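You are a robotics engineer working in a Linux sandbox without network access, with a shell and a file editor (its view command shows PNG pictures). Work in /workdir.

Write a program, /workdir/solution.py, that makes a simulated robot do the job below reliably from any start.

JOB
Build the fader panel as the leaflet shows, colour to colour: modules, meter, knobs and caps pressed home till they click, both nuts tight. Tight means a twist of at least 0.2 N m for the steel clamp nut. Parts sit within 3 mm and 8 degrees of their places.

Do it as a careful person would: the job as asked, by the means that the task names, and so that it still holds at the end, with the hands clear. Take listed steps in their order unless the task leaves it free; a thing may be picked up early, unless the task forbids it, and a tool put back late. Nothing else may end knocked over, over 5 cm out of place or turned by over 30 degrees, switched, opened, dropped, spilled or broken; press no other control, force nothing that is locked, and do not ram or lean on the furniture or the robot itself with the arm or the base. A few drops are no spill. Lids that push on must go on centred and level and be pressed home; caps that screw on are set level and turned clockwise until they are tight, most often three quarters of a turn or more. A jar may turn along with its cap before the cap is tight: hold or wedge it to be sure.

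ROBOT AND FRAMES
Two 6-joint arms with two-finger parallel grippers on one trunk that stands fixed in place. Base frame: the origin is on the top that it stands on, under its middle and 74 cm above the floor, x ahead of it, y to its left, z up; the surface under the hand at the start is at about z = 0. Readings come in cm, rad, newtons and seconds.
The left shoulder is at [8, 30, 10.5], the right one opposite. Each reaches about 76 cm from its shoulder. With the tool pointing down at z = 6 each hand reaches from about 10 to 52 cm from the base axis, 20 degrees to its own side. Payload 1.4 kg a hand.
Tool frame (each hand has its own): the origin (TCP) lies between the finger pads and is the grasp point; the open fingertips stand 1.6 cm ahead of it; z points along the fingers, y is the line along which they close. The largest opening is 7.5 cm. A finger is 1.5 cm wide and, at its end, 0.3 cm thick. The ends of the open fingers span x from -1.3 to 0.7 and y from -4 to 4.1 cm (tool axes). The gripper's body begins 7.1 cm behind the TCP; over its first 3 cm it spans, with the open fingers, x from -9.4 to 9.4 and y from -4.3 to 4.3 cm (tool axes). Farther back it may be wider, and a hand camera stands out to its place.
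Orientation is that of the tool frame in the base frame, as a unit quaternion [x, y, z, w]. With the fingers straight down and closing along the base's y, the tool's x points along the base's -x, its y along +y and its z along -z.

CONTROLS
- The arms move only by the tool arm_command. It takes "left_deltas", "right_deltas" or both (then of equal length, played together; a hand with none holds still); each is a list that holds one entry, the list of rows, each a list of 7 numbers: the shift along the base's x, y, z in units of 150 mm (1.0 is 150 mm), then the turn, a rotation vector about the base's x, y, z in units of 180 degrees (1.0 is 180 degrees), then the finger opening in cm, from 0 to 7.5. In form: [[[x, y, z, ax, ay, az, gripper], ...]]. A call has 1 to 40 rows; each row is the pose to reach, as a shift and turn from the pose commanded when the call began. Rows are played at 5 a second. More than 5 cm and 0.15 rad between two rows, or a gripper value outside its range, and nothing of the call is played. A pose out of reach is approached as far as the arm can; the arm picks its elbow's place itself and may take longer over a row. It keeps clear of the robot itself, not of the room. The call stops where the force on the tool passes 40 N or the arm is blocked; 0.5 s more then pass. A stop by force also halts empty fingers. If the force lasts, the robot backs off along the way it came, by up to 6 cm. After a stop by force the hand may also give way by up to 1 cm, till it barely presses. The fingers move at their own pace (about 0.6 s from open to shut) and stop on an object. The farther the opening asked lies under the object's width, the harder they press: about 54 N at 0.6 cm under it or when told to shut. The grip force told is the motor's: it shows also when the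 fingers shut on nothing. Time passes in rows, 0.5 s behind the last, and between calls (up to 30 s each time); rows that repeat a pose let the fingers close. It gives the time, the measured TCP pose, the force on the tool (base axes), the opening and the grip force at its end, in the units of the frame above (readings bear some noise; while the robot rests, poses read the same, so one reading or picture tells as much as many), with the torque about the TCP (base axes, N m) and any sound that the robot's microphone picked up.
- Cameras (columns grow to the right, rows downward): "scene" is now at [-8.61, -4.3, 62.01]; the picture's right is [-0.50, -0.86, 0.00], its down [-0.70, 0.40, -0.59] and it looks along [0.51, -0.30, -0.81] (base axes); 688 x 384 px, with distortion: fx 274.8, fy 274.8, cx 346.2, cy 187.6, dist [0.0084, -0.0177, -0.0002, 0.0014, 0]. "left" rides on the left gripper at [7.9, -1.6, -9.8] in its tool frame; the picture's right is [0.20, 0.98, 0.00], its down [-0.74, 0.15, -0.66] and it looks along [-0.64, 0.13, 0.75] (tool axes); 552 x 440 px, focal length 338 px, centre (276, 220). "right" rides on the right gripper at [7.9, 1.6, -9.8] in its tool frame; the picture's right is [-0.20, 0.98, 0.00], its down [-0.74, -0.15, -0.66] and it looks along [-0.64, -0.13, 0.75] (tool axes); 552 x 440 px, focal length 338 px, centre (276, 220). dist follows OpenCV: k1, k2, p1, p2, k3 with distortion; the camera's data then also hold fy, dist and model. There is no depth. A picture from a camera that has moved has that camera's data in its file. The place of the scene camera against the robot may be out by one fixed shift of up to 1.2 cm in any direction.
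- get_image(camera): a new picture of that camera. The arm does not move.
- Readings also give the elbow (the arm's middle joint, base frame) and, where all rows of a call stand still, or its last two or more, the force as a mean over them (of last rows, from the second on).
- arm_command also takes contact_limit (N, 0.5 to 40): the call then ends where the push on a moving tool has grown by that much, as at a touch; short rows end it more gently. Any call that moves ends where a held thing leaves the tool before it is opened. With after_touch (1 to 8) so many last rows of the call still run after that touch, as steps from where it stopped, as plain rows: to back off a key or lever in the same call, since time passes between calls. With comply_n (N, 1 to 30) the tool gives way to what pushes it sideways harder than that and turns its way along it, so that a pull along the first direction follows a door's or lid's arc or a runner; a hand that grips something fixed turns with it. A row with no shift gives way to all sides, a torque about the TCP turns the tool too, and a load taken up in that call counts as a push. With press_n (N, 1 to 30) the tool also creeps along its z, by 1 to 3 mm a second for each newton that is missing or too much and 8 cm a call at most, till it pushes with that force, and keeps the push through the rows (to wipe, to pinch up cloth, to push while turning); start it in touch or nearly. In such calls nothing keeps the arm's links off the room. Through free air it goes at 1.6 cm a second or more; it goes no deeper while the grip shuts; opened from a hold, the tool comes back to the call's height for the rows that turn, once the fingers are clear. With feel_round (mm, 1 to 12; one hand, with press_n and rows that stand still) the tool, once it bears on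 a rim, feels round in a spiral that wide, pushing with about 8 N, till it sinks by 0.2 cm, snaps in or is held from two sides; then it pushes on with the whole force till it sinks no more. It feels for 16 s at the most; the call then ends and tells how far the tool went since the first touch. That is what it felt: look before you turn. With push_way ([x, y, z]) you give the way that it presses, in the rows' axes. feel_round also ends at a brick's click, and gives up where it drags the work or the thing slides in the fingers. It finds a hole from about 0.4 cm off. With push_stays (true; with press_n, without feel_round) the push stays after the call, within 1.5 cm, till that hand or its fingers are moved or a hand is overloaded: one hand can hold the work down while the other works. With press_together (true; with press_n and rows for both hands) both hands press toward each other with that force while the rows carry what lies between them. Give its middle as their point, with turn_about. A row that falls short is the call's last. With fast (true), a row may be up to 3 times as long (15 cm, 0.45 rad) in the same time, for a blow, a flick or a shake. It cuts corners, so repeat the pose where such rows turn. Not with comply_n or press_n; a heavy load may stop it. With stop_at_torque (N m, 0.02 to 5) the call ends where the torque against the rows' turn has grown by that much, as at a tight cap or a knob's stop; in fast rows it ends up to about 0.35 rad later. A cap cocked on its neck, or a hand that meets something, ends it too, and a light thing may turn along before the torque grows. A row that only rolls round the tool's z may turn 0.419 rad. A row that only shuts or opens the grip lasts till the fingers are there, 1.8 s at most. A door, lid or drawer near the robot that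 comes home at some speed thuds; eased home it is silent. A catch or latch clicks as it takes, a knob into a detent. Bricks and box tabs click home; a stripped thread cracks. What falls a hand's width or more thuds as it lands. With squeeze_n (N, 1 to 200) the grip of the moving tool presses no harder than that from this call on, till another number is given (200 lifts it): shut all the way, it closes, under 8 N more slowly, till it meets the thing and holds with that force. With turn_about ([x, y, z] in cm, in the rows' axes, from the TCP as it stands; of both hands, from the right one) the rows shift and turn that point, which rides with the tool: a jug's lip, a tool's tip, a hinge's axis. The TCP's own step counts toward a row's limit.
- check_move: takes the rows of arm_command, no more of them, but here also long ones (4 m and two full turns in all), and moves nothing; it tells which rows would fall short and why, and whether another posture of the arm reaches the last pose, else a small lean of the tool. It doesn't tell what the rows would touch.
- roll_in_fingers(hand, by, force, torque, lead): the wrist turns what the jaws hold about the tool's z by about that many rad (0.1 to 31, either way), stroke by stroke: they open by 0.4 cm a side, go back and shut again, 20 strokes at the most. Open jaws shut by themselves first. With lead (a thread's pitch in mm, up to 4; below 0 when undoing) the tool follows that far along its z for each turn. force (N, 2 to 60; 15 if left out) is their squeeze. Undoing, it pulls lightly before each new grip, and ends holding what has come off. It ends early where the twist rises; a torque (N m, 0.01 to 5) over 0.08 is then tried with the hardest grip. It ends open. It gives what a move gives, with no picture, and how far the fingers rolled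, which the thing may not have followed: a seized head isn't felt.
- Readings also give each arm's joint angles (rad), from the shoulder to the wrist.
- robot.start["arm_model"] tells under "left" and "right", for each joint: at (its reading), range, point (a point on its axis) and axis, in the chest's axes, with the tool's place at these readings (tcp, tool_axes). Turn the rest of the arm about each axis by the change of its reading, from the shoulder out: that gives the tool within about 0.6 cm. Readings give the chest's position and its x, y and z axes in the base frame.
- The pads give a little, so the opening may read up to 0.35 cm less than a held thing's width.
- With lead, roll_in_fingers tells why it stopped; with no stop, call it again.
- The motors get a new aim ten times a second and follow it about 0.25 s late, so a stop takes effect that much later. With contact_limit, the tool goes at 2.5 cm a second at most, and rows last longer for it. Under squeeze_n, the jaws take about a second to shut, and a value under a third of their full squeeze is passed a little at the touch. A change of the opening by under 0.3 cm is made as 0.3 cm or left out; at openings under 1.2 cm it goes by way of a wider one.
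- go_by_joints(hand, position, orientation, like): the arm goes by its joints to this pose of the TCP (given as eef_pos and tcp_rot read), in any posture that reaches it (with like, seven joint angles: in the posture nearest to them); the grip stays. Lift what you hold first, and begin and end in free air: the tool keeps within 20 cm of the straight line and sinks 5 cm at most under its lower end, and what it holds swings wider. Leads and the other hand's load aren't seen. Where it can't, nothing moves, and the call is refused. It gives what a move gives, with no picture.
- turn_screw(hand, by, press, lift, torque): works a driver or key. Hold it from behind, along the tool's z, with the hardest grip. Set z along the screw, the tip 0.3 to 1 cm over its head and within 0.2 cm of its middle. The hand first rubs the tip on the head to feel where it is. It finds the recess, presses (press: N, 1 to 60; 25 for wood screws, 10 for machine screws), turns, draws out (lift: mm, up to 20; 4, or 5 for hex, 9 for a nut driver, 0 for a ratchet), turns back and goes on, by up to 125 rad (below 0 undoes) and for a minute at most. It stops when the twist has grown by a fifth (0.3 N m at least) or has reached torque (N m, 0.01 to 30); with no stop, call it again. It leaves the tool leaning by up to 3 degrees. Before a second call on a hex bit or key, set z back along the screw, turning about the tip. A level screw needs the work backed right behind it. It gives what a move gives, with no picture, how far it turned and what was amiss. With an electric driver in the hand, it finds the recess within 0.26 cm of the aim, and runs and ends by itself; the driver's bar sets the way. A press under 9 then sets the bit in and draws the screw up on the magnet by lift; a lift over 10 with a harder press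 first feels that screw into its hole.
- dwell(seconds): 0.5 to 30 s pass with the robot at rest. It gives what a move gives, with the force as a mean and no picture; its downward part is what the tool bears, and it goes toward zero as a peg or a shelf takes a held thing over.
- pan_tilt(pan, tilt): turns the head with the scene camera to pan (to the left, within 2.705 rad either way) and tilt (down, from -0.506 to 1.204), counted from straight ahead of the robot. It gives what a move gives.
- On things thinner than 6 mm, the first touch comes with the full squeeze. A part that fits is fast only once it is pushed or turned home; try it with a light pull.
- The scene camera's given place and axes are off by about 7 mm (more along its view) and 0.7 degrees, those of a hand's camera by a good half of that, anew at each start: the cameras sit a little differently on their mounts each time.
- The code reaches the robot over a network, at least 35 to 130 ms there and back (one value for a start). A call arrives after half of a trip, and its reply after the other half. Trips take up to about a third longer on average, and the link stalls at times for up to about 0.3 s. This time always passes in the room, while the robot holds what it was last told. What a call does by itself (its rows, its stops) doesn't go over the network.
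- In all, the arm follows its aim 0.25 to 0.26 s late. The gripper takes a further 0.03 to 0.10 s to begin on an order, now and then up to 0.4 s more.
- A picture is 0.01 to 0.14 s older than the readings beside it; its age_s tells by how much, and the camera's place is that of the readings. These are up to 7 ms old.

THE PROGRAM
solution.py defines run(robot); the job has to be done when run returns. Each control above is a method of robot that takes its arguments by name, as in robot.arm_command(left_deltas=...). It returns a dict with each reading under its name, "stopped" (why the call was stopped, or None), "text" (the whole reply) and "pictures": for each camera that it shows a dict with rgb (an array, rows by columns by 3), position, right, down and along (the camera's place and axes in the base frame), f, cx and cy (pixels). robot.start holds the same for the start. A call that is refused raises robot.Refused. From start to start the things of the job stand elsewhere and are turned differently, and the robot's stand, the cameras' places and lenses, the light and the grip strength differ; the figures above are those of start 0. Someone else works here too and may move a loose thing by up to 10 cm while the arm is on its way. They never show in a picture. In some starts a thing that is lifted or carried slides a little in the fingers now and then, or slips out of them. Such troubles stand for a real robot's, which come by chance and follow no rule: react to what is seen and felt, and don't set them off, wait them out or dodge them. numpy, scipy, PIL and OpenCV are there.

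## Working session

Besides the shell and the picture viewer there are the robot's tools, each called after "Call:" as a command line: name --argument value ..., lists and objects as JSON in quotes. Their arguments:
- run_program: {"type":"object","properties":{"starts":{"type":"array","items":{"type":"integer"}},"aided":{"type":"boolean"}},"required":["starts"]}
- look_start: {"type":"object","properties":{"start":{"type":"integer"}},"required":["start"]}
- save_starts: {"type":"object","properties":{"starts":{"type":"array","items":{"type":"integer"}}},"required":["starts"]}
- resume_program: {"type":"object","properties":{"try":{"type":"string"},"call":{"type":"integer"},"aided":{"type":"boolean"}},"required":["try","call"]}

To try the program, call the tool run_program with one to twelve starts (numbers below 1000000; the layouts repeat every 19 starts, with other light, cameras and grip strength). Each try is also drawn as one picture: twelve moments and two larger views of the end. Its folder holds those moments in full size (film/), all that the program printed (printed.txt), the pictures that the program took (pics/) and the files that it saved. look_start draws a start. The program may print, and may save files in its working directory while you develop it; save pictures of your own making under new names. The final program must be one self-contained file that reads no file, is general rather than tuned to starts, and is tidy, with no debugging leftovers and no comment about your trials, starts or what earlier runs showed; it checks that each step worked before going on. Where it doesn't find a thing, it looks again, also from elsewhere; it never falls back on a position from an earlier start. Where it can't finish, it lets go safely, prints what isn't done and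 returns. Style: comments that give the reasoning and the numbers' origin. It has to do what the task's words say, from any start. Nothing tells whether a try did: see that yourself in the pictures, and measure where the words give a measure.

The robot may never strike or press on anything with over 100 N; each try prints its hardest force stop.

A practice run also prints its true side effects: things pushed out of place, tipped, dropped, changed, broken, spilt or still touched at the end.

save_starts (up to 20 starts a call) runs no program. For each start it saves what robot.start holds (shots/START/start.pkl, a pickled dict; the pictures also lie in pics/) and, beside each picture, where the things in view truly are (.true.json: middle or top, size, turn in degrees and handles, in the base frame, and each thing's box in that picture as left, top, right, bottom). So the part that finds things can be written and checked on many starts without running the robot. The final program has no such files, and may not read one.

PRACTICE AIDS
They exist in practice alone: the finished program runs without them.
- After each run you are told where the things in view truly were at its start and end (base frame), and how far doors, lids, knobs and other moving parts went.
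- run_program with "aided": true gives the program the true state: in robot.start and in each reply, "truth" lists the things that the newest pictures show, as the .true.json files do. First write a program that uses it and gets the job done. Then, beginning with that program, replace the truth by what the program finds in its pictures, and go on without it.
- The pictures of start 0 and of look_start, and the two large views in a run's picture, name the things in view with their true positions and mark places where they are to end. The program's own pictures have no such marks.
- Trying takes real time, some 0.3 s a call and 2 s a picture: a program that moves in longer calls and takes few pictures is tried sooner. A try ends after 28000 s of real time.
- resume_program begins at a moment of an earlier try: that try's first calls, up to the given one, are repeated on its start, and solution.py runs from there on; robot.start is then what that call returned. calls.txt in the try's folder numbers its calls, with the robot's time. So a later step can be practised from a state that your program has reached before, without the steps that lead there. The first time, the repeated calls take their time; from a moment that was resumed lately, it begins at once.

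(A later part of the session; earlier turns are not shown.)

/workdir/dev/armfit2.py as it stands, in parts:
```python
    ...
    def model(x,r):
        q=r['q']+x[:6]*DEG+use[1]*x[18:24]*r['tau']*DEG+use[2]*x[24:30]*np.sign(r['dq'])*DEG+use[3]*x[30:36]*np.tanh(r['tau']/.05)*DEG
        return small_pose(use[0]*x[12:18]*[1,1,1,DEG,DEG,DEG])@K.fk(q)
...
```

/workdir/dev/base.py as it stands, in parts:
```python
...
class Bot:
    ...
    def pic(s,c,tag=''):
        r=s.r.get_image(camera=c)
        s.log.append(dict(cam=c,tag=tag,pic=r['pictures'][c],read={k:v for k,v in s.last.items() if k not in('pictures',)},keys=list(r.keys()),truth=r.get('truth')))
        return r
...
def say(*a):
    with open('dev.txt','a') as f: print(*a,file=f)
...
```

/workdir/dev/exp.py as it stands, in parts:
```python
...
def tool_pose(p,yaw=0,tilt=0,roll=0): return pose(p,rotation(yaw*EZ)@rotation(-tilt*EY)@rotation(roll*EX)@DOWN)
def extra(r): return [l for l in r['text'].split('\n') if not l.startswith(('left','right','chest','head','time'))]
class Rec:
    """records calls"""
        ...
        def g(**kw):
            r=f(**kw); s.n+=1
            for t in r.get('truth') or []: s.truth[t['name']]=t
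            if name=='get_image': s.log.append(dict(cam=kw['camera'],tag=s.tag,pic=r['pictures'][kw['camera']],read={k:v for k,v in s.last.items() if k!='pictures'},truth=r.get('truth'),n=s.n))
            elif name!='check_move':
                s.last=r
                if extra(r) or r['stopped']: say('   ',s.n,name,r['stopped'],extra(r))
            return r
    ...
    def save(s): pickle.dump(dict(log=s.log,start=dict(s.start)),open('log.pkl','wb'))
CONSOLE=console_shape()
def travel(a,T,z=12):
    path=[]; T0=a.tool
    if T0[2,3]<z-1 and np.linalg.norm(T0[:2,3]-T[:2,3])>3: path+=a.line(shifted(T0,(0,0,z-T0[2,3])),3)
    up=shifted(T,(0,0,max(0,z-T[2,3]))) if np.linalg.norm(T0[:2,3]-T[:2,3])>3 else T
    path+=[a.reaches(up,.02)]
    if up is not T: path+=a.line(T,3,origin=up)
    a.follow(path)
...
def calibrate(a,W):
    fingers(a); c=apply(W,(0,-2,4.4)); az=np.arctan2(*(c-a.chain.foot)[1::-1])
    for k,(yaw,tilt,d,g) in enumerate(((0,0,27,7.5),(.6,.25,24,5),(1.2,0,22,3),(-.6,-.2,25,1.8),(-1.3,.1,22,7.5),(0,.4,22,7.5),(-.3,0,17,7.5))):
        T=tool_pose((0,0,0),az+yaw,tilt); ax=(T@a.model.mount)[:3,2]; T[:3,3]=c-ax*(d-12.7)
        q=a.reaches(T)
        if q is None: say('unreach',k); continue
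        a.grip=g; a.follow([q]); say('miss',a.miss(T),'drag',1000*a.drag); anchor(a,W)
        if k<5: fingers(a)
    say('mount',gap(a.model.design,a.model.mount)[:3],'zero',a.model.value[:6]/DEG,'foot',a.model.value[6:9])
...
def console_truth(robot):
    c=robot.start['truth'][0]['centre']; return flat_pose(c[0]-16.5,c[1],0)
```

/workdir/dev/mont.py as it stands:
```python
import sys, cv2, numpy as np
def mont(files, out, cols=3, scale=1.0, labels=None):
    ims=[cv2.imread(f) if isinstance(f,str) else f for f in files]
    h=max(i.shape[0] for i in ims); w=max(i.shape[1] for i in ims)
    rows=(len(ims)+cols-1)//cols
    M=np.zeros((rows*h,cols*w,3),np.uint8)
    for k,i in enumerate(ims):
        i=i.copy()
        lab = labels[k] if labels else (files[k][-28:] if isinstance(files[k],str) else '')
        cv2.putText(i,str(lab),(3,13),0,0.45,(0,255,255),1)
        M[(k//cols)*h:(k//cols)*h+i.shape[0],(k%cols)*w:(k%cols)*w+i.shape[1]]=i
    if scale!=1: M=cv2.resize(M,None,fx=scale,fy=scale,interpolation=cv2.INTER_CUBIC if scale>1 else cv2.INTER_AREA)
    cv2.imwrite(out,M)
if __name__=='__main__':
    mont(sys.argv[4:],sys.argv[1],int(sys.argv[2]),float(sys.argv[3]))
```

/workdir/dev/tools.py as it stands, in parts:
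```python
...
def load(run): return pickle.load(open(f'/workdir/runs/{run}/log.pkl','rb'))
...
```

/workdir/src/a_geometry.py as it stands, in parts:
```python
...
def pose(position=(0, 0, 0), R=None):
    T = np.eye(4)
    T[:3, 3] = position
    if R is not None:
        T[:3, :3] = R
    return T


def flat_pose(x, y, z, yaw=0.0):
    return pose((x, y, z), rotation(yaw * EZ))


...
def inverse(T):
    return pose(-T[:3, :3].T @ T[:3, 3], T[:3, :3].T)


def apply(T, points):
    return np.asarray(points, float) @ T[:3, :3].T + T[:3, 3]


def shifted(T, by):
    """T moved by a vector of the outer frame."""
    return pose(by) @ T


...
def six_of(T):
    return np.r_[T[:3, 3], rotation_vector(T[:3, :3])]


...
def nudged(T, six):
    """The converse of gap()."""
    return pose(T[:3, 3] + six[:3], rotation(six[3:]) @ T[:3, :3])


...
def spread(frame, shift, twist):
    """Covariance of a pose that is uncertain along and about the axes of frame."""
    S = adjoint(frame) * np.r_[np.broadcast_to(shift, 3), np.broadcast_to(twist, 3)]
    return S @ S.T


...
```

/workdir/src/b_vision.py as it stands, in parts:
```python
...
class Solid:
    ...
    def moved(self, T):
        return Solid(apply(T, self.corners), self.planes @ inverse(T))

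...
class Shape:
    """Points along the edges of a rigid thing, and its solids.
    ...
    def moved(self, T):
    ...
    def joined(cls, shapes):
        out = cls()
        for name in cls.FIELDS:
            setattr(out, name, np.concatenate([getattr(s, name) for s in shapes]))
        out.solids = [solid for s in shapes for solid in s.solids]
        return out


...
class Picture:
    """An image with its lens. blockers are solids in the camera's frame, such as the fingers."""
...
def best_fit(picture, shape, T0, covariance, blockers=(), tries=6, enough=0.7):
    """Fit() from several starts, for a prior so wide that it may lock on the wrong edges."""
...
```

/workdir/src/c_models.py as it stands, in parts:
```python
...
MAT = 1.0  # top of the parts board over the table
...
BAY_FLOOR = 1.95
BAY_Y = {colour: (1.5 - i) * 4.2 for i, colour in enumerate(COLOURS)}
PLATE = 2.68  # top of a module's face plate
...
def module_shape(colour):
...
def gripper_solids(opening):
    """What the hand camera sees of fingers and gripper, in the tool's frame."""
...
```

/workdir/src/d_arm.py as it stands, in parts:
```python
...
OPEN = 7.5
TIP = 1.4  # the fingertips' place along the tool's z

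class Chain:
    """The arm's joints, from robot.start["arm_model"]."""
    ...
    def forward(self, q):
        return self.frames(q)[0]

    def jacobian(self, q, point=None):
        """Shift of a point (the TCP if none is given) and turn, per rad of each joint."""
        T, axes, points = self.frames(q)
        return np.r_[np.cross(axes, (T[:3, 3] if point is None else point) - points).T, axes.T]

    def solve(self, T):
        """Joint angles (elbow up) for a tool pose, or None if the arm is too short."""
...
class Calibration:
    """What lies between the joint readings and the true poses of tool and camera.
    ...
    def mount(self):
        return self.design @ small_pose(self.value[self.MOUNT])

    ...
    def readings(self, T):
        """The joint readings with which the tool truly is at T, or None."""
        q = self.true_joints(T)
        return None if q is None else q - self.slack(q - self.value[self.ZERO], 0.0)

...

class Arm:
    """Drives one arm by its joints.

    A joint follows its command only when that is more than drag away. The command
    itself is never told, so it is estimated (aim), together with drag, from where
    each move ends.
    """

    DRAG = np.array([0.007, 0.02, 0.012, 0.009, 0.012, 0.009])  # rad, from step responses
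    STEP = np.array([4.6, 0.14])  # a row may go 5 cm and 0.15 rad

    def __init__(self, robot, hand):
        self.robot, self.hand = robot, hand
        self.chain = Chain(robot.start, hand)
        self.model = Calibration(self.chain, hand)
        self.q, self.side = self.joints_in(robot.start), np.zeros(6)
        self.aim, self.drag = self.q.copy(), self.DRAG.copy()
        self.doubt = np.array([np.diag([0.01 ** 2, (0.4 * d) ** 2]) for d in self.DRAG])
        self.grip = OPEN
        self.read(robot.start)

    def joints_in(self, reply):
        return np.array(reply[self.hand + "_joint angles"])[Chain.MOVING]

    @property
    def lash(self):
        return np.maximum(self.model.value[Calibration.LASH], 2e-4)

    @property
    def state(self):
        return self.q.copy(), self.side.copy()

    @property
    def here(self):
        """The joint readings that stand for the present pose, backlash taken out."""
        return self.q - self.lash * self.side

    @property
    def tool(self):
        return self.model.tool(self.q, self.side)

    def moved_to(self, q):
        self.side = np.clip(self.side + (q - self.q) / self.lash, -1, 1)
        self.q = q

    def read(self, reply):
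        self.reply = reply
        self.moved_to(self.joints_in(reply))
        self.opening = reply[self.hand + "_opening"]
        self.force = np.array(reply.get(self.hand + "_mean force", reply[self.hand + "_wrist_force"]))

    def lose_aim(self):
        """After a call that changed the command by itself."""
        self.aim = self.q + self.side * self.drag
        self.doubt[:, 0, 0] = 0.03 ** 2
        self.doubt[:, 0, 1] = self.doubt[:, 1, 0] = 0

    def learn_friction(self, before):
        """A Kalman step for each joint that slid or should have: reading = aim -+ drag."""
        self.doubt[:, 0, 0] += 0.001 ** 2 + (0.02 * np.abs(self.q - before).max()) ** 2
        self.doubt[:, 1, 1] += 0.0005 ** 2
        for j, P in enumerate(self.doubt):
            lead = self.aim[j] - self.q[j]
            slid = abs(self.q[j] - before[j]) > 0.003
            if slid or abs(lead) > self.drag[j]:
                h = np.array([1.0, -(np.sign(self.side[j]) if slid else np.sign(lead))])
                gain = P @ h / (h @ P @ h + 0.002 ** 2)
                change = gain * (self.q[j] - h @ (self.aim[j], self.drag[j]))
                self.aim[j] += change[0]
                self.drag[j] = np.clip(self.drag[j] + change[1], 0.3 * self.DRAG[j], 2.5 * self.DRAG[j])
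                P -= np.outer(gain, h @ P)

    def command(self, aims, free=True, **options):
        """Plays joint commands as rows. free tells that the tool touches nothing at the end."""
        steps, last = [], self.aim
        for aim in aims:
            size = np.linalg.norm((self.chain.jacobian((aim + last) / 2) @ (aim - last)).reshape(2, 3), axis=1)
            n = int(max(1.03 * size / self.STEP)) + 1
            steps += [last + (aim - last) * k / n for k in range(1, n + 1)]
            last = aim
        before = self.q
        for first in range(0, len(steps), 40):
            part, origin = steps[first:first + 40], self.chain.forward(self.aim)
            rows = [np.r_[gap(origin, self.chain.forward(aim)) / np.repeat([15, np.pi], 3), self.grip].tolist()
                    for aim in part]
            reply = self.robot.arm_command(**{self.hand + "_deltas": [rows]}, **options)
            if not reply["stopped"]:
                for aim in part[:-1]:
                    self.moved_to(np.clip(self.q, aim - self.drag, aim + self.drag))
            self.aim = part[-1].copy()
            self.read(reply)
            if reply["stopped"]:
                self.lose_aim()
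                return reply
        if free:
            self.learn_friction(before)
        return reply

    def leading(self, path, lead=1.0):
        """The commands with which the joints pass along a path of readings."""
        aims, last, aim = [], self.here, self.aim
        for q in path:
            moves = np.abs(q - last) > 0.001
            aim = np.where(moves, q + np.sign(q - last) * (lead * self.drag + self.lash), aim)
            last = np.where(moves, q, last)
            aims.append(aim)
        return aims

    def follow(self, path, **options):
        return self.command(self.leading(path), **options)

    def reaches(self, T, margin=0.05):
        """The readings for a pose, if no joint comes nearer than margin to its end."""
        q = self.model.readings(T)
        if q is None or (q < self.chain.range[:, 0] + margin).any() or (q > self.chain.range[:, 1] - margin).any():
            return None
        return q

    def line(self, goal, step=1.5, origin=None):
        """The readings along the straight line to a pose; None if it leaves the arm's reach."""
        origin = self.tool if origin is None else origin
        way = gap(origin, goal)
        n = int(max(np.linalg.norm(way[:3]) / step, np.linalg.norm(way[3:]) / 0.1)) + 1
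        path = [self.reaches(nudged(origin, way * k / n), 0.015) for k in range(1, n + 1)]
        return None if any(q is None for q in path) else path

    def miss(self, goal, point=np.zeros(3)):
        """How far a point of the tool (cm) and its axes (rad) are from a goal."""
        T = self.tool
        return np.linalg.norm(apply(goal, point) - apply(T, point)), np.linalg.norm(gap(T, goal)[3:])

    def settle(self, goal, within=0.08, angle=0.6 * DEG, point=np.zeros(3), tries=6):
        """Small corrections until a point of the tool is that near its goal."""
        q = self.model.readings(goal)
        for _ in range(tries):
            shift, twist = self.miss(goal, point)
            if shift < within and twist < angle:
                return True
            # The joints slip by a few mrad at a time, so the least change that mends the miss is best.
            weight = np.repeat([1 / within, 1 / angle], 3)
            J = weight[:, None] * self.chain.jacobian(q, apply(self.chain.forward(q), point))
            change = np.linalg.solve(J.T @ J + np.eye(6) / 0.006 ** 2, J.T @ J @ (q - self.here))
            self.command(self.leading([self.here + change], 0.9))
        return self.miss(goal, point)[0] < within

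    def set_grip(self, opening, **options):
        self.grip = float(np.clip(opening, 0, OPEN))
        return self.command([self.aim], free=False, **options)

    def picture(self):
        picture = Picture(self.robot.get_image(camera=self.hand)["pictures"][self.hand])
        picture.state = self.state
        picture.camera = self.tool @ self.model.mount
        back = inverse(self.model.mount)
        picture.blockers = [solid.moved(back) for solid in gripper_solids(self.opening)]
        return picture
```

```bash
cd /workdir; python3 - <<'EOF'
s=open('src/d_arm.py').read()
a=s.index('class Arm:')
s=s[:a]+'''class Arm:
    """Drives one arm by its joints.

    A joint follows its command (aim) only when that leads it by more than its friction
    allows, so every move is commanded that much farther. The lead that each joint needs,
    backwards and forwards, is learnt from where the moves end.
    """

    DRAG = np.array([0.007, 0.016, 0.012, 0.009, 0.012, 0.009])  # rad, from step responses
    STIFFNESS = np.array([80, 85, 75, 7, 7, 7.0])  # N m per rad, from pressing on the console
    SLIP = 0.0025  # rad: scatter of the place where a joint sticks again
    STEP = np.array([4.6, 0.14])  # a row may go 5 cm and 0.15 rad
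    SUBSETS = np.array(list(itertools.product((0, 1), repeat=6)), bool)[1:]

    def __init__(self, robot, hand):
        self.robot, self.hand = robot, hand
        self.chain = Chain(robot.start, hand)
        self.model = Calibration(self.chain, hand)
        self.q, self.side = self.joints_in(robot.start), np.zeros(6)
        self.aim, self.aim_known = self.q.copy(), False
        self.leads = np.array([-self.DRAG, self.DRAG])
        self.grip = OPEN
        self.read(robot.start)

    def joints_in(self, reply):
        return np.array(reply[self.hand + "_joint angles"])[Chain.MOVING]

    @property
    def lash(self):
        return np.maximum(self.model.value[Calibration.LASH], 2e-4)

    @property
    def state(self):
        return self.q.copy(), self.side.copy()

    @property
    def here(self):
        """The joint readings that stand for the present pose, backlash taken out."""
        return self.q - self.lash * self.side

    @property
    def tool(self):
        return self.model.tool(self.q, self.side)

    def moved_to(self, q):
        self.side = np.clip(self.side + (q - self.q) / self.lash, -1, 1)
        self.q = q

    def read(self, reply):
        self.reply = reply
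        self.moved_to(self.joints_in(reply))
        self.opening = reply[self.hand + "_opening"]
        self.force = np.array(reply.get(self.hand + "_mean force", reply[self.hand + "_wrist_force"]))
        return reply

    def set_aim(self, aim):
        """Commands the joints outright; rows only tell changes, and stops and presses alter the command."""
        T = self.chain.forward(aim)
        self.read(self.robot.go_by_joints(hand=self.hand, position=T[:3, 3].tolist(),
                                          orientation=Rotation.from_matrix(T[:3, :3]).as_quat().tolist(),
                                          like=np.insert(aim, 2, 0.0).tolist()))
        self.aim, self.aim_known = np.array(aim), not self.reply["stopped"]

    def relax(self):
        """Takes all push off the joints."""
        self.set_aim(np.clip(self.q + self.leads.mean(axis=0), *(self.chain.range + (0.01, -0.01)).T))

    def command(self, aims, free=True, **options):
        """Plays joint commands as rows. free tells that the tool touches nothing at the end."""
        steps, last = [], self.aim
        for aim in aims:
            size = np.linalg.norm((self.chain.jacobian((aim + last) / 2) @ (aim - last)).reshape(2, 3), axis=1)
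            n = int(max(1.03 * size / self.STEP)) + 1
            steps += [last + (aim - last) * k / n for k in range(1, n + 1)]
            last = aim
        before = self.q
        for first in range(0, len(steps), 40):
            part, origin = steps[first:first + 40], self.chain.forward(self.aim)
            rows = [np.r_[gap(origin, self.chain.forward(aim)) / np.repeat([15, np.pi], 3), self.grip].tolist()
                    for aim in part]
            reply = self.robot.arm_command(**{self.hand + "_deltas": [rows]}, **options)
            if not reply["stopped"]:
                for aim in part[:-1]:
                    self.moved_to(np.clip(self.q, aim - self.leads[1], aim - self.leads[0]))
            self.aim = part[-1].copy()
            self.read(reply)
            if reply["stopped"] or "press_n" in options:
                self.aim, self.aim_known = self.q.copy(), False
                return reply
        if free and self.aim_known:
            lead = self.aim - self.q
            for way, sign in enumerate((-1, 1)):
                # A joint that slid shows its lead; one that should have shows that it needs more.
                shown = ((np.abs(self.q - before) > 0.003) & (sign * self.side > 0.5) & (sign * lead > 0)
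                         | (sign * (lead - self.leads[way]) > 0))
                change = np.clip(lead - self.leads[way], -0.008, 0.008)
                self.leads[way] += 0.5 * shown * change
        return reply

    def leading(self, path):
        """The commands with which the joints pass along a path of readings."""
        aims, last, aim = [], self.here, self.q + self.leads.mean(axis=0)
        for q in path:
            moves = np.abs(q - last) > 0.001
            aim = np.where(moves, q + np.where(q > last, self.leads[1] + self.lash, self.leads[0] - self.lash), aim)
            last = np.where(moves, q, last)
            aims.append(aim)
        return aims

    def follow(self, path, **options):
        if not self.aim_known:
            self.relax()
        return self.command(self.leading(path), **options)

    def reaches(self, T, margin=0.05):
        """The readings for a pose, if no joint comes nearer than margin to its end."""
        q = self.model.readings(T)
        if q is None or (q < self.chain.range[:, 0] + margin).any() or (q > self.chain.range[:, 1] - margin).any():
            return None
        return q

    def line(self, goal, step=1.5, origin=None):
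        """The readings along the straight line to a pose; None if it leaves the arm's reach."""
        origin = self.tool if origin is None else origin
        way = gap(origin, goal)
        n = int(max(np.linalg.norm(way[:3]) / step, np.linalg.norm(way[3:]) / 0.1)) + 1
        path = [self.reaches(nudged(origin, way * k / n), 0.015) for k in range(1, n + 1)]
        return None if any(q is None for q in path) else path

    def settle(self, goal, shift=0.1, twist=1.0 * DEG, point=np.zeros(3), tries=6):
        """Small corrections until a point of the tool is near its goal; both bounds may be per axis."""
        q = self.model.readings(goal)
        bounds = np.r_[np.broadcast_to(shift, 3), np.broadcast_to(twist, 3)]
        J = self.chain.jacobian(q, apply(self.chain.forward(q), point)) / bounds[:, None]
        for attempt in range(tries + 1):
            miss = J @ (q - self.here)
            if miss @ miss < 1 or attempt == tries:
                return bool(miss @ miss < 1)
            # Each joint that is moved adds its scatter, so only those move that are worth it.
            best = np.inf
            for joints in self.SUBSETS:
                A = J[:, joints]
                change = np.linalg.solve(A.T @ A + np.eye(joints.sum()) / 0.05 ** 2, A.T @ miss)
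                cost = ((miss - A @ change) ** 2).sum() + (A ** 2).sum() * self.SLIP ** 2
                if cost < best and np.abs(change).min() > 0.0011:
                    best, step = cost, np.eye(6)[:, joints] @ change
            if best == np.inf:
                return True
            self.follow([self.here + step])

    def set_grip(self, opening, **options):
        self.grip = float(np.clip(opening, 0, OPEN))
        return self.command([self.aim], free=False, **options)

    def picture(self):
        picture = Picture(self.robot.get_image(camera=self.hand)["pictures"][self.hand])
        picture.state = self.state
        picture.camera = self.tool @ self.model.mount
        back = inverse(self.model.mount)
        picture.blockers = [solid.moved(back) for solid in gripper_solids(self.opening)]
        return picture
'''
s=s.replace("TIP = 1.4  # the fingertips' place along the tool's z","TIP = 1.48  # the fingertips' place along the tool's z, from touching the console")
open('src/d_arm.py','w').write(s)
s=open('dev/exp.py').read()
s=s.replace("if not l.startswith(('left','right','chest','head','time'))]","if not l.startswith(('left','right','chest','head','time','stops so far','stopped in'))]")
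s=s.replace("say('miss',a.miss(T),'drag',1000*a.drag); ","")
s+='''
def seen_in_hand(a,pic,shape,hold,shift=.15,twist=2*DEG):
    back=inverse(a.model.mount); T0=back@hold
    f=best_fit(pic,shape,T0,spread(T0,shift,twist),tries=3); return a.model.mount@f.T,f
def locate(a,pic,shape,W,shift=(.6,.6,.15),twist=(.5*DEG,.5*DEG,5*DEG),blockers=()):
    T0=inverse(pic.camera)@W; f=best_fit(pic,shape,T0,spread(T0,shift,twist),blockers); return pic.camera@f.T,f
def fmt(e): return f'{e[:3]} {e[3:]/DEG}'
def settle(a,goal,**kw):
    n=a.robot.n; ok=a.settle(goal,**kw); say('settle',ok,a.robot.n-n,fmt(gap(goal,a.tool)))
'''
open('dev/exp.py','w').write(s)
EOF
cat > solution.py <<'EOF'
import sys; sys.path[:0]=['/workdir/dev','/workdir/src']
from exp import *
def run(robot):
    R=Rec(robot)
    try: body(R)
    finally: R.save()
def body(R):
    W=console_truth(R); a=Arm(R,'right'); calibrate(a,W); TR={t['name']:t for t in R.start['truth']}
    placed=[]
    for colour,off in (('red',(0,0)),('yellow',(.0,.15))):
        t=TR[colour+' channel module']; S=module_shape(colour); P=flat_pose(*t['centre'][:2],MAT,(t['yaw']+90)*DEG)
        G=tool_pose((1.6,0,PLATE+.25+TIP))
        a.grip=4.5; travel(a,shifted(P@G,(-3,0,6))); R.tag='view'
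        P,f=locate(a,a.picture(),S,P); say('view',f.support,six_of(P))
        a.follow(a.line(shifted(P@G,(0,0,2)))); P,f=locate(a,a.picture(),S,P,.15,.5*DEG); say('view2',f.support,six_of(P))
        a.follow(a.line(P@G,.7)); settle(a,P@G,shift=.2,twist=1.5*DEG)
        hold=inverse(a.tool)@P
        r=a.set_grip(0); say('grip',a.opening,r['right_gripper_force'],a.force); R.tag='gripped'
        hold,f=seen_in_hand(a,a.picture(),S,hold); say('hold',f.support,fmt(gap(inverse(G),hold)))
        a.follow(a.line(shifted(a.tool,(0,0,8)))); R.tag='lifted'
        hold,f=seen_in_hand(a,a.picture(),S,hold); say('hold',f.support,fmt(gap(inverse(G),hold)),a.force)
        seat=pose((0,BAY_Y[colour],BAY_FLOOR)); scene=Shape.joined([CONSOLE]+placed); L=dict(W=W,hold=hold)
        def look(tag):
            R.tag=tag; pic=a.picture(); L['hold'],f=seen_in_hand(a,pic,S,L['hold'],.1,1*DEG)
            T0=inverse(pic.camera)@L['W']; g=best_fit(pic,scene,T0,spread(inverse(a.model.mount),.2,.5*DEG),[s.moved(f.T) for s in S.solids]); L['W']=pic.camera@g.T
            say(f'{tag:8s} {f.support:.2f} {g.support:.2f} rel',fmt(gap(seat,inverse(g.T)@f.T)),'hold',fmt(gap(inverse(G),L['hold'])),'F',a.force)
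        goal=lambda z:L['W']@shifted(seat,(*off,z))@inverse(L['hold'])
        travel(a,goal(3.6),13); look('hover')
        a.follow(a.line(goal(2.8),.5)); settle(a,goal(2.8),shift=(.1,.06,.2),twist=(1*DEG,1*DEG,.4*DEG),point=L['hold'][:3,3]); look('near')
        a.follow(a.line(goal(-.8),.4),free=False); look('down')
        for F in (8,16,25):
            r=a.command([a.aim]*12,free=False,press_n=F); look(f'press{F}')
        a.relax(); look('relax'); a.set_grip(4.2); look('open')
        a.follow(a.line(shifted(a.tool,(0,0,5)))); placed.append(S.moved(seat)); say('leads',1000*a.leads)
EOF
```

```text
(no output)
```

Call:
run_program --starts '[0,2]' --aided true

```text
start 0: the program ran to its end; ended at 83 s after 83 calls; force stops 0; side effects: none; picture: runs/010_start0/film.png
truly, at the start (base frame, cm): module clamp bar middle [46.5, -13.5, 2.3], turned -90.0 degrees; red channel module middle [29.5, -36.5, 3.1], turned -90.0 degrees; red gain knob middle [16.8, -53.8, 0.8], turned 94.0 degrees; red fader cap middle [11.9, 7.9, 0.7], turned -85.0 degrees; red square keycap middle [41.9, 7.6, 1.6], turned -147.0 degrees; yellow channel module middle [29.5, -44.5, 3.1], turned -90.0 degrees; yellow gain knob middle [44.8, 24.9, 0.9], turned 49.0 degrees; yellow fader cap middle [44.4, -56.1, 1.7], turned 49.0 degrees; yellow square keycap middle [49.9, -54.8, 1.6], turned -16.0 degrees; blue channel module middle [29.5, 11.5, 3.1], turned -90.0 degrees; blue fader cap middle [46.7, -39.7, 1.7], turned 44.0 degrees; blue square keycap middle [45.6, 19.5, 1.6], turned 130.0 degrees; green channel module middle [29.5, 3.5, 3.1], turned -90.0 degrees; green gain knob middle [47.0, 12.1, 1.9], turned -18.0 degrees; green fader cap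 middle [40.3, -52.6, 1.7], turned 116.0 degrees; green square keycap middle [22.9, 20.4, 1.6], turned -57.0 degrees
truly, at the end (base frame, cm): module clamp bar middle [46.5, -13.5, 2.3], turned -90.0 degrees; red channel module middle [30.0, -7.2, 4.1], turned -90.0 degrees; red gain knob middle [16.8, -53.8, 0.8], turned 94.0 degrees; red fader cap middle [11.9, 7.9, 0.7], turned -85.0 degrees; red square keycap middle [41.9, 7.6, 1.6], turned -147.0 degrees; yellow channel module middle [30.0, -11.4, 4.1], turned -90.0 degrees; yellow gain knob middle [44.8, 24.9, 0.9], turned 49.0 degrees; blue channel module middle [29.5, 11.5, 3.1], turned -90.0 degrees; blue fader cap middle [46.7, -39.7, 1.7], turned 44.0 degrees; blue square keycap middle [45.6, 19.5, 1.6], turned 130.0 degrees; green channel module middle [29.5, 3.5, 3.1], turned -90.0 degrees; green gain knob middle [47.0, 12.1, 1.9], turned -18.0 degrees; green square keycap middle [22.9, 20.4, 1.6], turned -57.0 degrees; needle meter middle [31.9, -53.3, 2.8], turned -121.0 degrees; steel clamp nut middle [49.2, 24.5, 0.9], turned -58.0 degrees; steel clamp nut middle [42.3, -38.4, 1.7], turned 104.0 degrees

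start 2: the program ran to its end; ended at 85 s after 81 calls; force stops 0; side effects: none; picture: runs/010_start2/film.png
truly, at the start (base frame, cm): module clamp bar middle [46.5, -13.5, 2.3], turned -90.0 degrees; red channel module middle [29.5, -36.5, 3.1], turned -90.0 degrees; red fader cap middle [11.5, 4.8, 0.7], turned -144.0 degrees; red square keycap middle [30.0, 23.2, 1.6], turned -96.0 degrees; yellow channel module middle [29.5, -44.5, 3.1], turned -90.0 degrees; yellow gain knob middle [40.3, 22.0, 1.9], turned -115.0 degrees; yellow fader cap middle [39.0, -49.3, 1.7], turned -99.0 degrees; yellow square keycap middle [49.3, -39.1, 1.6], turned -57.0 degrees; blue channel module middle [29.5, 11.5, 3.1], turned -90.0 degrees; blue fader cap middle [40.9, -45.8, 1.7], turned -57.0 degrees; blue square keycap middle [34.1, 33.1, 0.6], turned -16.0 degrees; green channel module middle [29.5, 3.5, 3.1], turned -90.0 degrees; green gain knob middle [47.1, 26.0, 0.9], turned -156.0 degrees; green fader cap middle [46.1, -54.2, 1.7], turned 69.0 degrees; green square keycap middle [7.0, 6.9, 0.6], turned -108.0 degrees; needle meter middle [45.7, -30.5, 2.8], turned -90.0 degrees
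truly, at the end (base frame, cm): module clamp bar middle [46.5, -13.5, 2.3], turned -90.0 degrees; red channel module middle [29.9, -6.8, 5.4], turned -90.0 degrees; red gain knob middle [16.6, -53.1, 0.8], turned 83.0 degrees; red fader cap middle [11.5, 4.8, 0.7], turned -144.0 degrees; red square keycap middle [30.0, 23.2, 1.6], turned -96.0 degrees; yellow channel module middle [30.0, -11.4, 4.1], turned -90.0 degrees; yellow gain knob middle [40.3, 22.0, 1.9], turned -115.0 degrees; yellow square keycap middle [49.3, -39.1, 1.6], turned -57.0 degrees; blue channel module middle [29.5, 11.5, 3.1], turned -90.0 degrees; blue square keycap middle [34.1, 33.1, 0.6], turned -16.0 degrees; green channel module middle [29.5, 3.5, 3.1], turned -90.0 degrees; green gain knob middle [47.1, 26.0, 0.9], turned -156.0 degrees; green square keycap middle [7.0, 6.9, 0.6], turned -108.0 degrees; needle meter middle [45.7, -30.5, 2.8], turned -90.0 degrees; steel clamp nut middle [32.1, 28.6, 0.7], turned 141.0 degrees; steel clamp nut middle [50.5, -47.0, 1.7], turned 40.0 degrees
```

```bash
cd /workdir; for s in 0 2; do grep -vE "^(cal|fingers)" runs/010_start$s/dev.txt; tail -5 runs/010_start$s/printed.txt; done
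```

```text
unreach 3
mount [ 0.21  0.05 -0.51] zero [ 0.47 -0.3   2.39  2.1   1.87 -4.48] foot [ 1.82  0.36 -0.23]
view 0.953650826182782 [ 29.37 -36.5    1.13  -0.    -0.     0.01]
view2 0.9650799147771342 [ 29.27 -36.4    1.09   0.    -0.     0.  ]
settle True 0 [-0.08 -0.12  0.04] [-0.19  0.07  0.64]
grip 2.54 54.3 [0.96 0.7  2.95]
hold 0.947985578825472 [ 0.14  0.05 -0.07] [-0.74  0.19  0.42]
hold 0.9377146198708606 [ 0.17  0.03 -0.1 ] [-0.25  0.37  0.44] [-0.1  0.6 -1.5]
hover    0.96 0.92 rel [-0.42  0.53  3.5 ] [0.53 0.7  0.34] hold [ 0.17  0.03 -0.1 ] [-0.2   0.36  0.46] F [-0.3 -0.1 -0.1]
settle True 6 [-0.01 -0.03 -0.11] [-0.14  0.07  0.1 ]
near     0.89 0.91 rel [ 0.2  -0.08  2.65] [-0.25  0.07 -0.43] hold [ 0.18  0.02 -0.12] [-0.    0.48  0.46] F [ 2.1  1.6 -0.9]
down     0.90 0.88 rel [-0.06  0.05  0.26] [ 0.38 -0.27  0.07] hold [ 0.14  0.02 -0.12] [ 0.06 -0.22  0.53] F [3.3 0.6 8.6]
press8   0.91 0.89 rel [-0.06  0.05  0.25] [ 0.51 -0.26  0.14] hold [ 0.13  0.03 -0.11] [-0.07 -0.28  0.51] F [2.79 0.38 8.48]
press16  0.90 0.89 rel [-0.06  0.07  0.21] [ 1.08 -0.37  0.26] hold [ 0.15  0.03 -0.11] [-0.27  0.05  0.44] F [ 3.5   0.06 13.5 ]
    44 arm_command None ['heard: snap']
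press25  0.93 0.89 rel [-0.    0.07  0.09] [1.66 0.12 0.24] hold [ 0.21  0.02 -0.15] [-0.36  1.44  0.42] F [ 3.16 -0.09 21.41]
relax    0.93 0.89 rel [-0.03  0.07  0.12] [1.61 0.22 0.23] hold [ 0.23  0.02 -0.18] [-0.32  1.55  0.42] F [-0.6 -0.4  1.2]
open     0.93 0.89 rel [-0.01  0.04  0.08] [0.94 0.05 0.26] hold [ 0.33 -0.1  -0.2 ] [0.53 1.66 0.4 ] F [1.11 0.66 0.56]
leads [[ -2.66 -18.95 -20.32  -9.63 -16.51  -8.61]
 [  4.54  11.35  12.51  19.36   9.08  11.19]]
view 0.9474985785603207 [ 29.43 -44.47   1.27  -0.    -0.     0.01]
view2 0.9498037481348479 [ 29.23 -44.4    1.2    0.    -0.     0.01]
settle True 2 [0.05 0.05 0.04] [0.26 0.22 0.2 ]
grip 2.54 54.1 [-0.56  0.45 -0.08]
hold 0.9045996648134644 [ 0.07 -0.01 -0.1 ] [ 0.1  -0.17  0.12]
hold 0.8671395978517306 [ 0.08 -0.01 -0.12] [ 0.27 -0.06  0.13] [ 0.4  0.  -2.6]
hover    0.92 0.95 rel [-0.25  0.66  3.49] [0.1  0.56 0.79] hold [ 0.08 -0.01 -0.11] [ 0.18 -0.1   0.15] F [ 0.5 -0.2  0.4]
settle True 5 [0.01 0.03 0.05] [-0.01 -0.21  0.1 ]
near     0.93 0.95 rel [0.1  0.14 2.8 ] [ 0.19 -0.14 -0.43] hold [ 0.08 -0.   -0.11] [ 0.12 -0.11  0.16] F [ 0.   0.6 -1.5]
down     0.93 0.85 rel [-0.07  0.02  0.19] [0.23 0.28 0.21] hold [ 0.08  0.   -0.12] [-0.03 -0.    0.16] F [2.5 0.1 8.9]
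press8   0.93 0.85 rel [-0.08  0.04  0.19] [0.37 0.35 0.25] hold [ 0.09  0.01 -0.12] [-0.15  0.02  0.16] F [2.13 0.06 8.46]
press16  0.93 0.84 rel [-0.07  0.06  0.17] [ 0.79 -0.08  0.32] hold [ 0.09  0.02 -0.13] [-0.26  0.04  0.15] F [ 2.99  0.16 13.85]
    77 arm_command None ['heard: snap']
press25  0.93 0.81 rel [-0.02  0.05  0.06] [1.19 0.21 0.34] hold [ 0.14  0.02 -0.15] [-0.41  0.93  0.12] F [ 2.8  -0.15 21.33]
relax    0.93 0.84 rel [-0.03  0.05  0.08] [1.26 0.29 0.34] hold [ 0.15  0.02 -0.17] [-0.44  1.05  0.13] F [1.7 1.4 3. ]
open     0.91 0.81 rel [-0.02  0.03  0.08] [0.86 0.04 0.35] hold [ 0.18 -0.03 -0.15] [0.2  1.02 0.15] F [0.87 0.34 0.57]
leads [[ -3.74 -23.5  -18.85  -9.92 -10.82  -7.09]
 [  5.32   8.23  15.36  18.56   8.69   6.57]]
unreach 3
mount [-0.14  0.04  0.01] zero [ 0.6  -0.6   0.65 -2.08  1.64 -0.99] foot [-0.38  0.03 -0.52]
view 0.9730181296302752 [ 29.7  -36.36   1.26   0.    -0.01   0.  ]
view2 0.9655343081144178 [ 29.57 -36.49   1.27   0.    -0.    -0.  ]
settle True 0 [ 0.05 -0.09  0.05] [-0.17  0.15  0.73]
grip 2.55 56.9 [1.05 0.95 2.79]
hold 0.9013778888102938 [ 0.02  0.03 -0.1 ] [-0.17 -0.13  0.29]
hold 0.9145943773934556 [ 0.02  0.02 -0.1 ] [-0.04 -0.14  0.28] [-1.5  0.8 -2.2]
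hover    0.92 0.91 rel [-0.45  0.46  3.76] [0.64 0.37 0.37] hold [ 0.04  0.03 -0.12] [-0.08  0.13  0.34] F [ 0.8  1.3 -0.5]
settle False 6 [-0.03 -0.1  -0.02] [-0.15  0.23  0.2 ]
near     0.89 0.91 rel [ 0.04 -0.22  2.76] [-0.41  0.18 -0.45] hold [ 0.03  0.01 -0.13] [0.16 0.02 0.33] F [-0.3 -0.3 -0.2]
down     0.90 0.91 rel [-0.05 -0.3   2.48] [ 0.74  0.25 -0.42] hold [ 0.13  0.   -0.18] [0.25 1.74 0.34] F [ 4.1 -0.3 21.9]
press8   0.89 0.92 rel [-0.07 -0.3   2.51] [ 0.34  0.35 -0.36] hold [ 0.13 -0.01 -0.2 ] [0.53 1.63 0.38] F [-2.05 -2.38 10.91]
press16  0.87 0.92 rel [-0.08 -0.31  2.51] [ 0.17  0.35 -0.32] hold [ 0.13 -0.01 -0.2 ] [0.7  1.65 0.39] F [ 0.93 -1.1  14.64]
press25  0.89 0.90 rel [-0.08 -0.29  2.51] [ 0.89  0.24 -0.28] hold [ 0.17 -0.01 -0.22] [0.54 2.3  0.37] F [ 3.42 -0.5  22.11]
relax    0.88 0.91 rel [-0.08 -0.3   2.51] [ 0.82  0.3  -0.29] hold [ 0.18 -0.02 -0.22] [0.63 2.34 0.37] F [-2.  -0.4 -0.6]
open     0.23 0.90 rel [-0.19 -0.12  2.45] [0.18 0.74 0.18] hold [ 0.26  0.12 -0.15] [ 1.35  2.73 -0.1 ] F [-0.84 -0.71 -0.78]
leads [[ -2.91  -8.97 -19.69  -8.62 -12.61 -11.05]
 [  4.58  14.08  13.26  20.91   6.68  13.88]]
view 0.9670169437777549 [ 29.78 -44.41   1.45   0.    -0.01   0.  ]
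view2 0.9623057990692159 [ 29.71 -44.54   1.39   0.    -0.01  -0.  ]
settle True 0 [ 0.    0.05 -0.04] [0.24 0.33 0.28]
grip 2.55 56.9 [0.43 0.4  2.82]
hold 0.9117240069515912 [ 0.04  0.01 -0.12] [-0.31 -0.06  0.09]
hold 0.8185689207520964 [ 0.11 -0.01 -0.2 ] [0.33 0.18 0.08] [-1.8  2.2 -3.2]
hover    0.92 0.55 rel [-0.39  0.5   3.36] [0.4  0.49 0.8 ] hold [ 0.12 -0.   -0.21] [0.26 0.22 0.11] F [ 1.1  1.  -0.4]
settle True 5 [-0.03  0.02 -0.08] [-0.21  0.19  0.24]
near     0.87 0.52 rel [-0.14 -0.15  2.73] [-0.62  0.7  -0.09] hold [ 0.12 -0.01 -0.22] [0.43 0.31 0.13] F [ 0.4 -0.5 -2.5]
down     0.84 0.48 rel [-0.06 -0.04  0.22] [-0.35  0.09  0.  ] hold [ 0.12 -0.   -0.2 ] [0.25 0.24 0.13] F [ 2.4 -0.5  9.2]
press8   0.84 0.49 rel [-0.06 -0.03  0.22] [-0.19  0.16  0.01] hold [ 0.11  0.   -0.19] [0.13 0.24 0.13] F [ 2.25 -1.02  8.75]
    73 arm_command None ['heard: snap']
press16  0.88 0.49 rel [-0.01  0.02  0.09] [0.57 0.08 0.05] hold [ 0.15  0.01 -0.2 ] [-0.11  0.95  0.07] F [ 4.    0.17 13.82]
press25  0.88 0.48 rel [0.03 0.03 0.05] [ 1.03 -0.11  0.07] hold [ 0.18 -0.01 -0.22] [0.03 1.88 0.05] F [ 3.98 -0.24 21.6 ]
relax    0.86 0.47 rel [0.01 0.03 0.06] [ 1.04 -0.06  0.09] hold [ 0.2  -0.01 -0.24] [0.04 1.98 0.06] F [-1.1 -0.3  0.3]
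open     0.86 0.48 rel [-0.04 -0.02  0.13] [-0.53  0.33  0.03] hold [ 0.18  0.44 -0.28] [0.52 2.15 0.04] F [-0.59 -1.1  -0.03]
leads [[ -3.45 -21.2  -16.96 -10.33  -6.31 -10.9 ]
 [  5.05  10.63  11.83  20.44   4.03  13.13]]
```

```bash
cd /workdir
cat > dev/crops.py <<'EOF'
import sys,pickle,cv2,numpy as np
sys.path.insert(0,'/workdir/dev')
from mont import mont
KEY={"red": (1, -0.6, -0.4), "yellow": (0.6, 0.4, -1), "green": (-0.6, 1, -0.4),"blue": (-0.2, -1, 0.9)}
ims=[];labs=[]
for run in ('006_start13','006_start17','006_start6'):
    D=pickle.load(open(f'/workdir/runs/{run}/log.pkl','rb')); T={t['name']:t for t in D['start']['truth']}
    for i,l in enumerate(D['log']):
        if l['tag'] not in T or 'module' in l['tag'] or 'meter' in l['tag']: continue
        p=l['pic']; q=np.array([p['right'],p['down'],p['along']])@(np.array(T[l['tag']]['centre'])-p['position']); u=(q[:2]/q[2]*p['f']+[276,220])
        rgb=p['rgb'].astype(np.float32); k=cv2.GaussianBlur(rgb@np.array(KEY[l['tag'].split()[0]],np.float32)/(rgb.sum(2)+30),(0,0),12)
        yy,xx=np.mgrid[:440,:552]; k[np.hypot(xx-u[0],yy-u[1])>90]=-9; v,u=np.unravel_index(k.argmax(),k.shape)
        im=cv2.copyMakeBorder(np.ascontiguousarray(p['rgb'][...,::-1]),50,50,50,50,0); c=im[v:v+100,u:u+100]
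        c=np.clip((c/max(120,np.percentile(c,99)))**.7*255,0,255).astype(np.uint8)
        ims.append(cv2.resize(cv2.rotate(c,cv2.ROTATE_180),None,fx=1.5,fy=1.5,interpolation=cv2.INTER_CUBIC)); labs.append(run[9:]+' %d'%i)
mont(ims,'/workdir/view/a.png',11,1,labs)
EOF
python3 dev/crops.py
```

```text
(no output)
```

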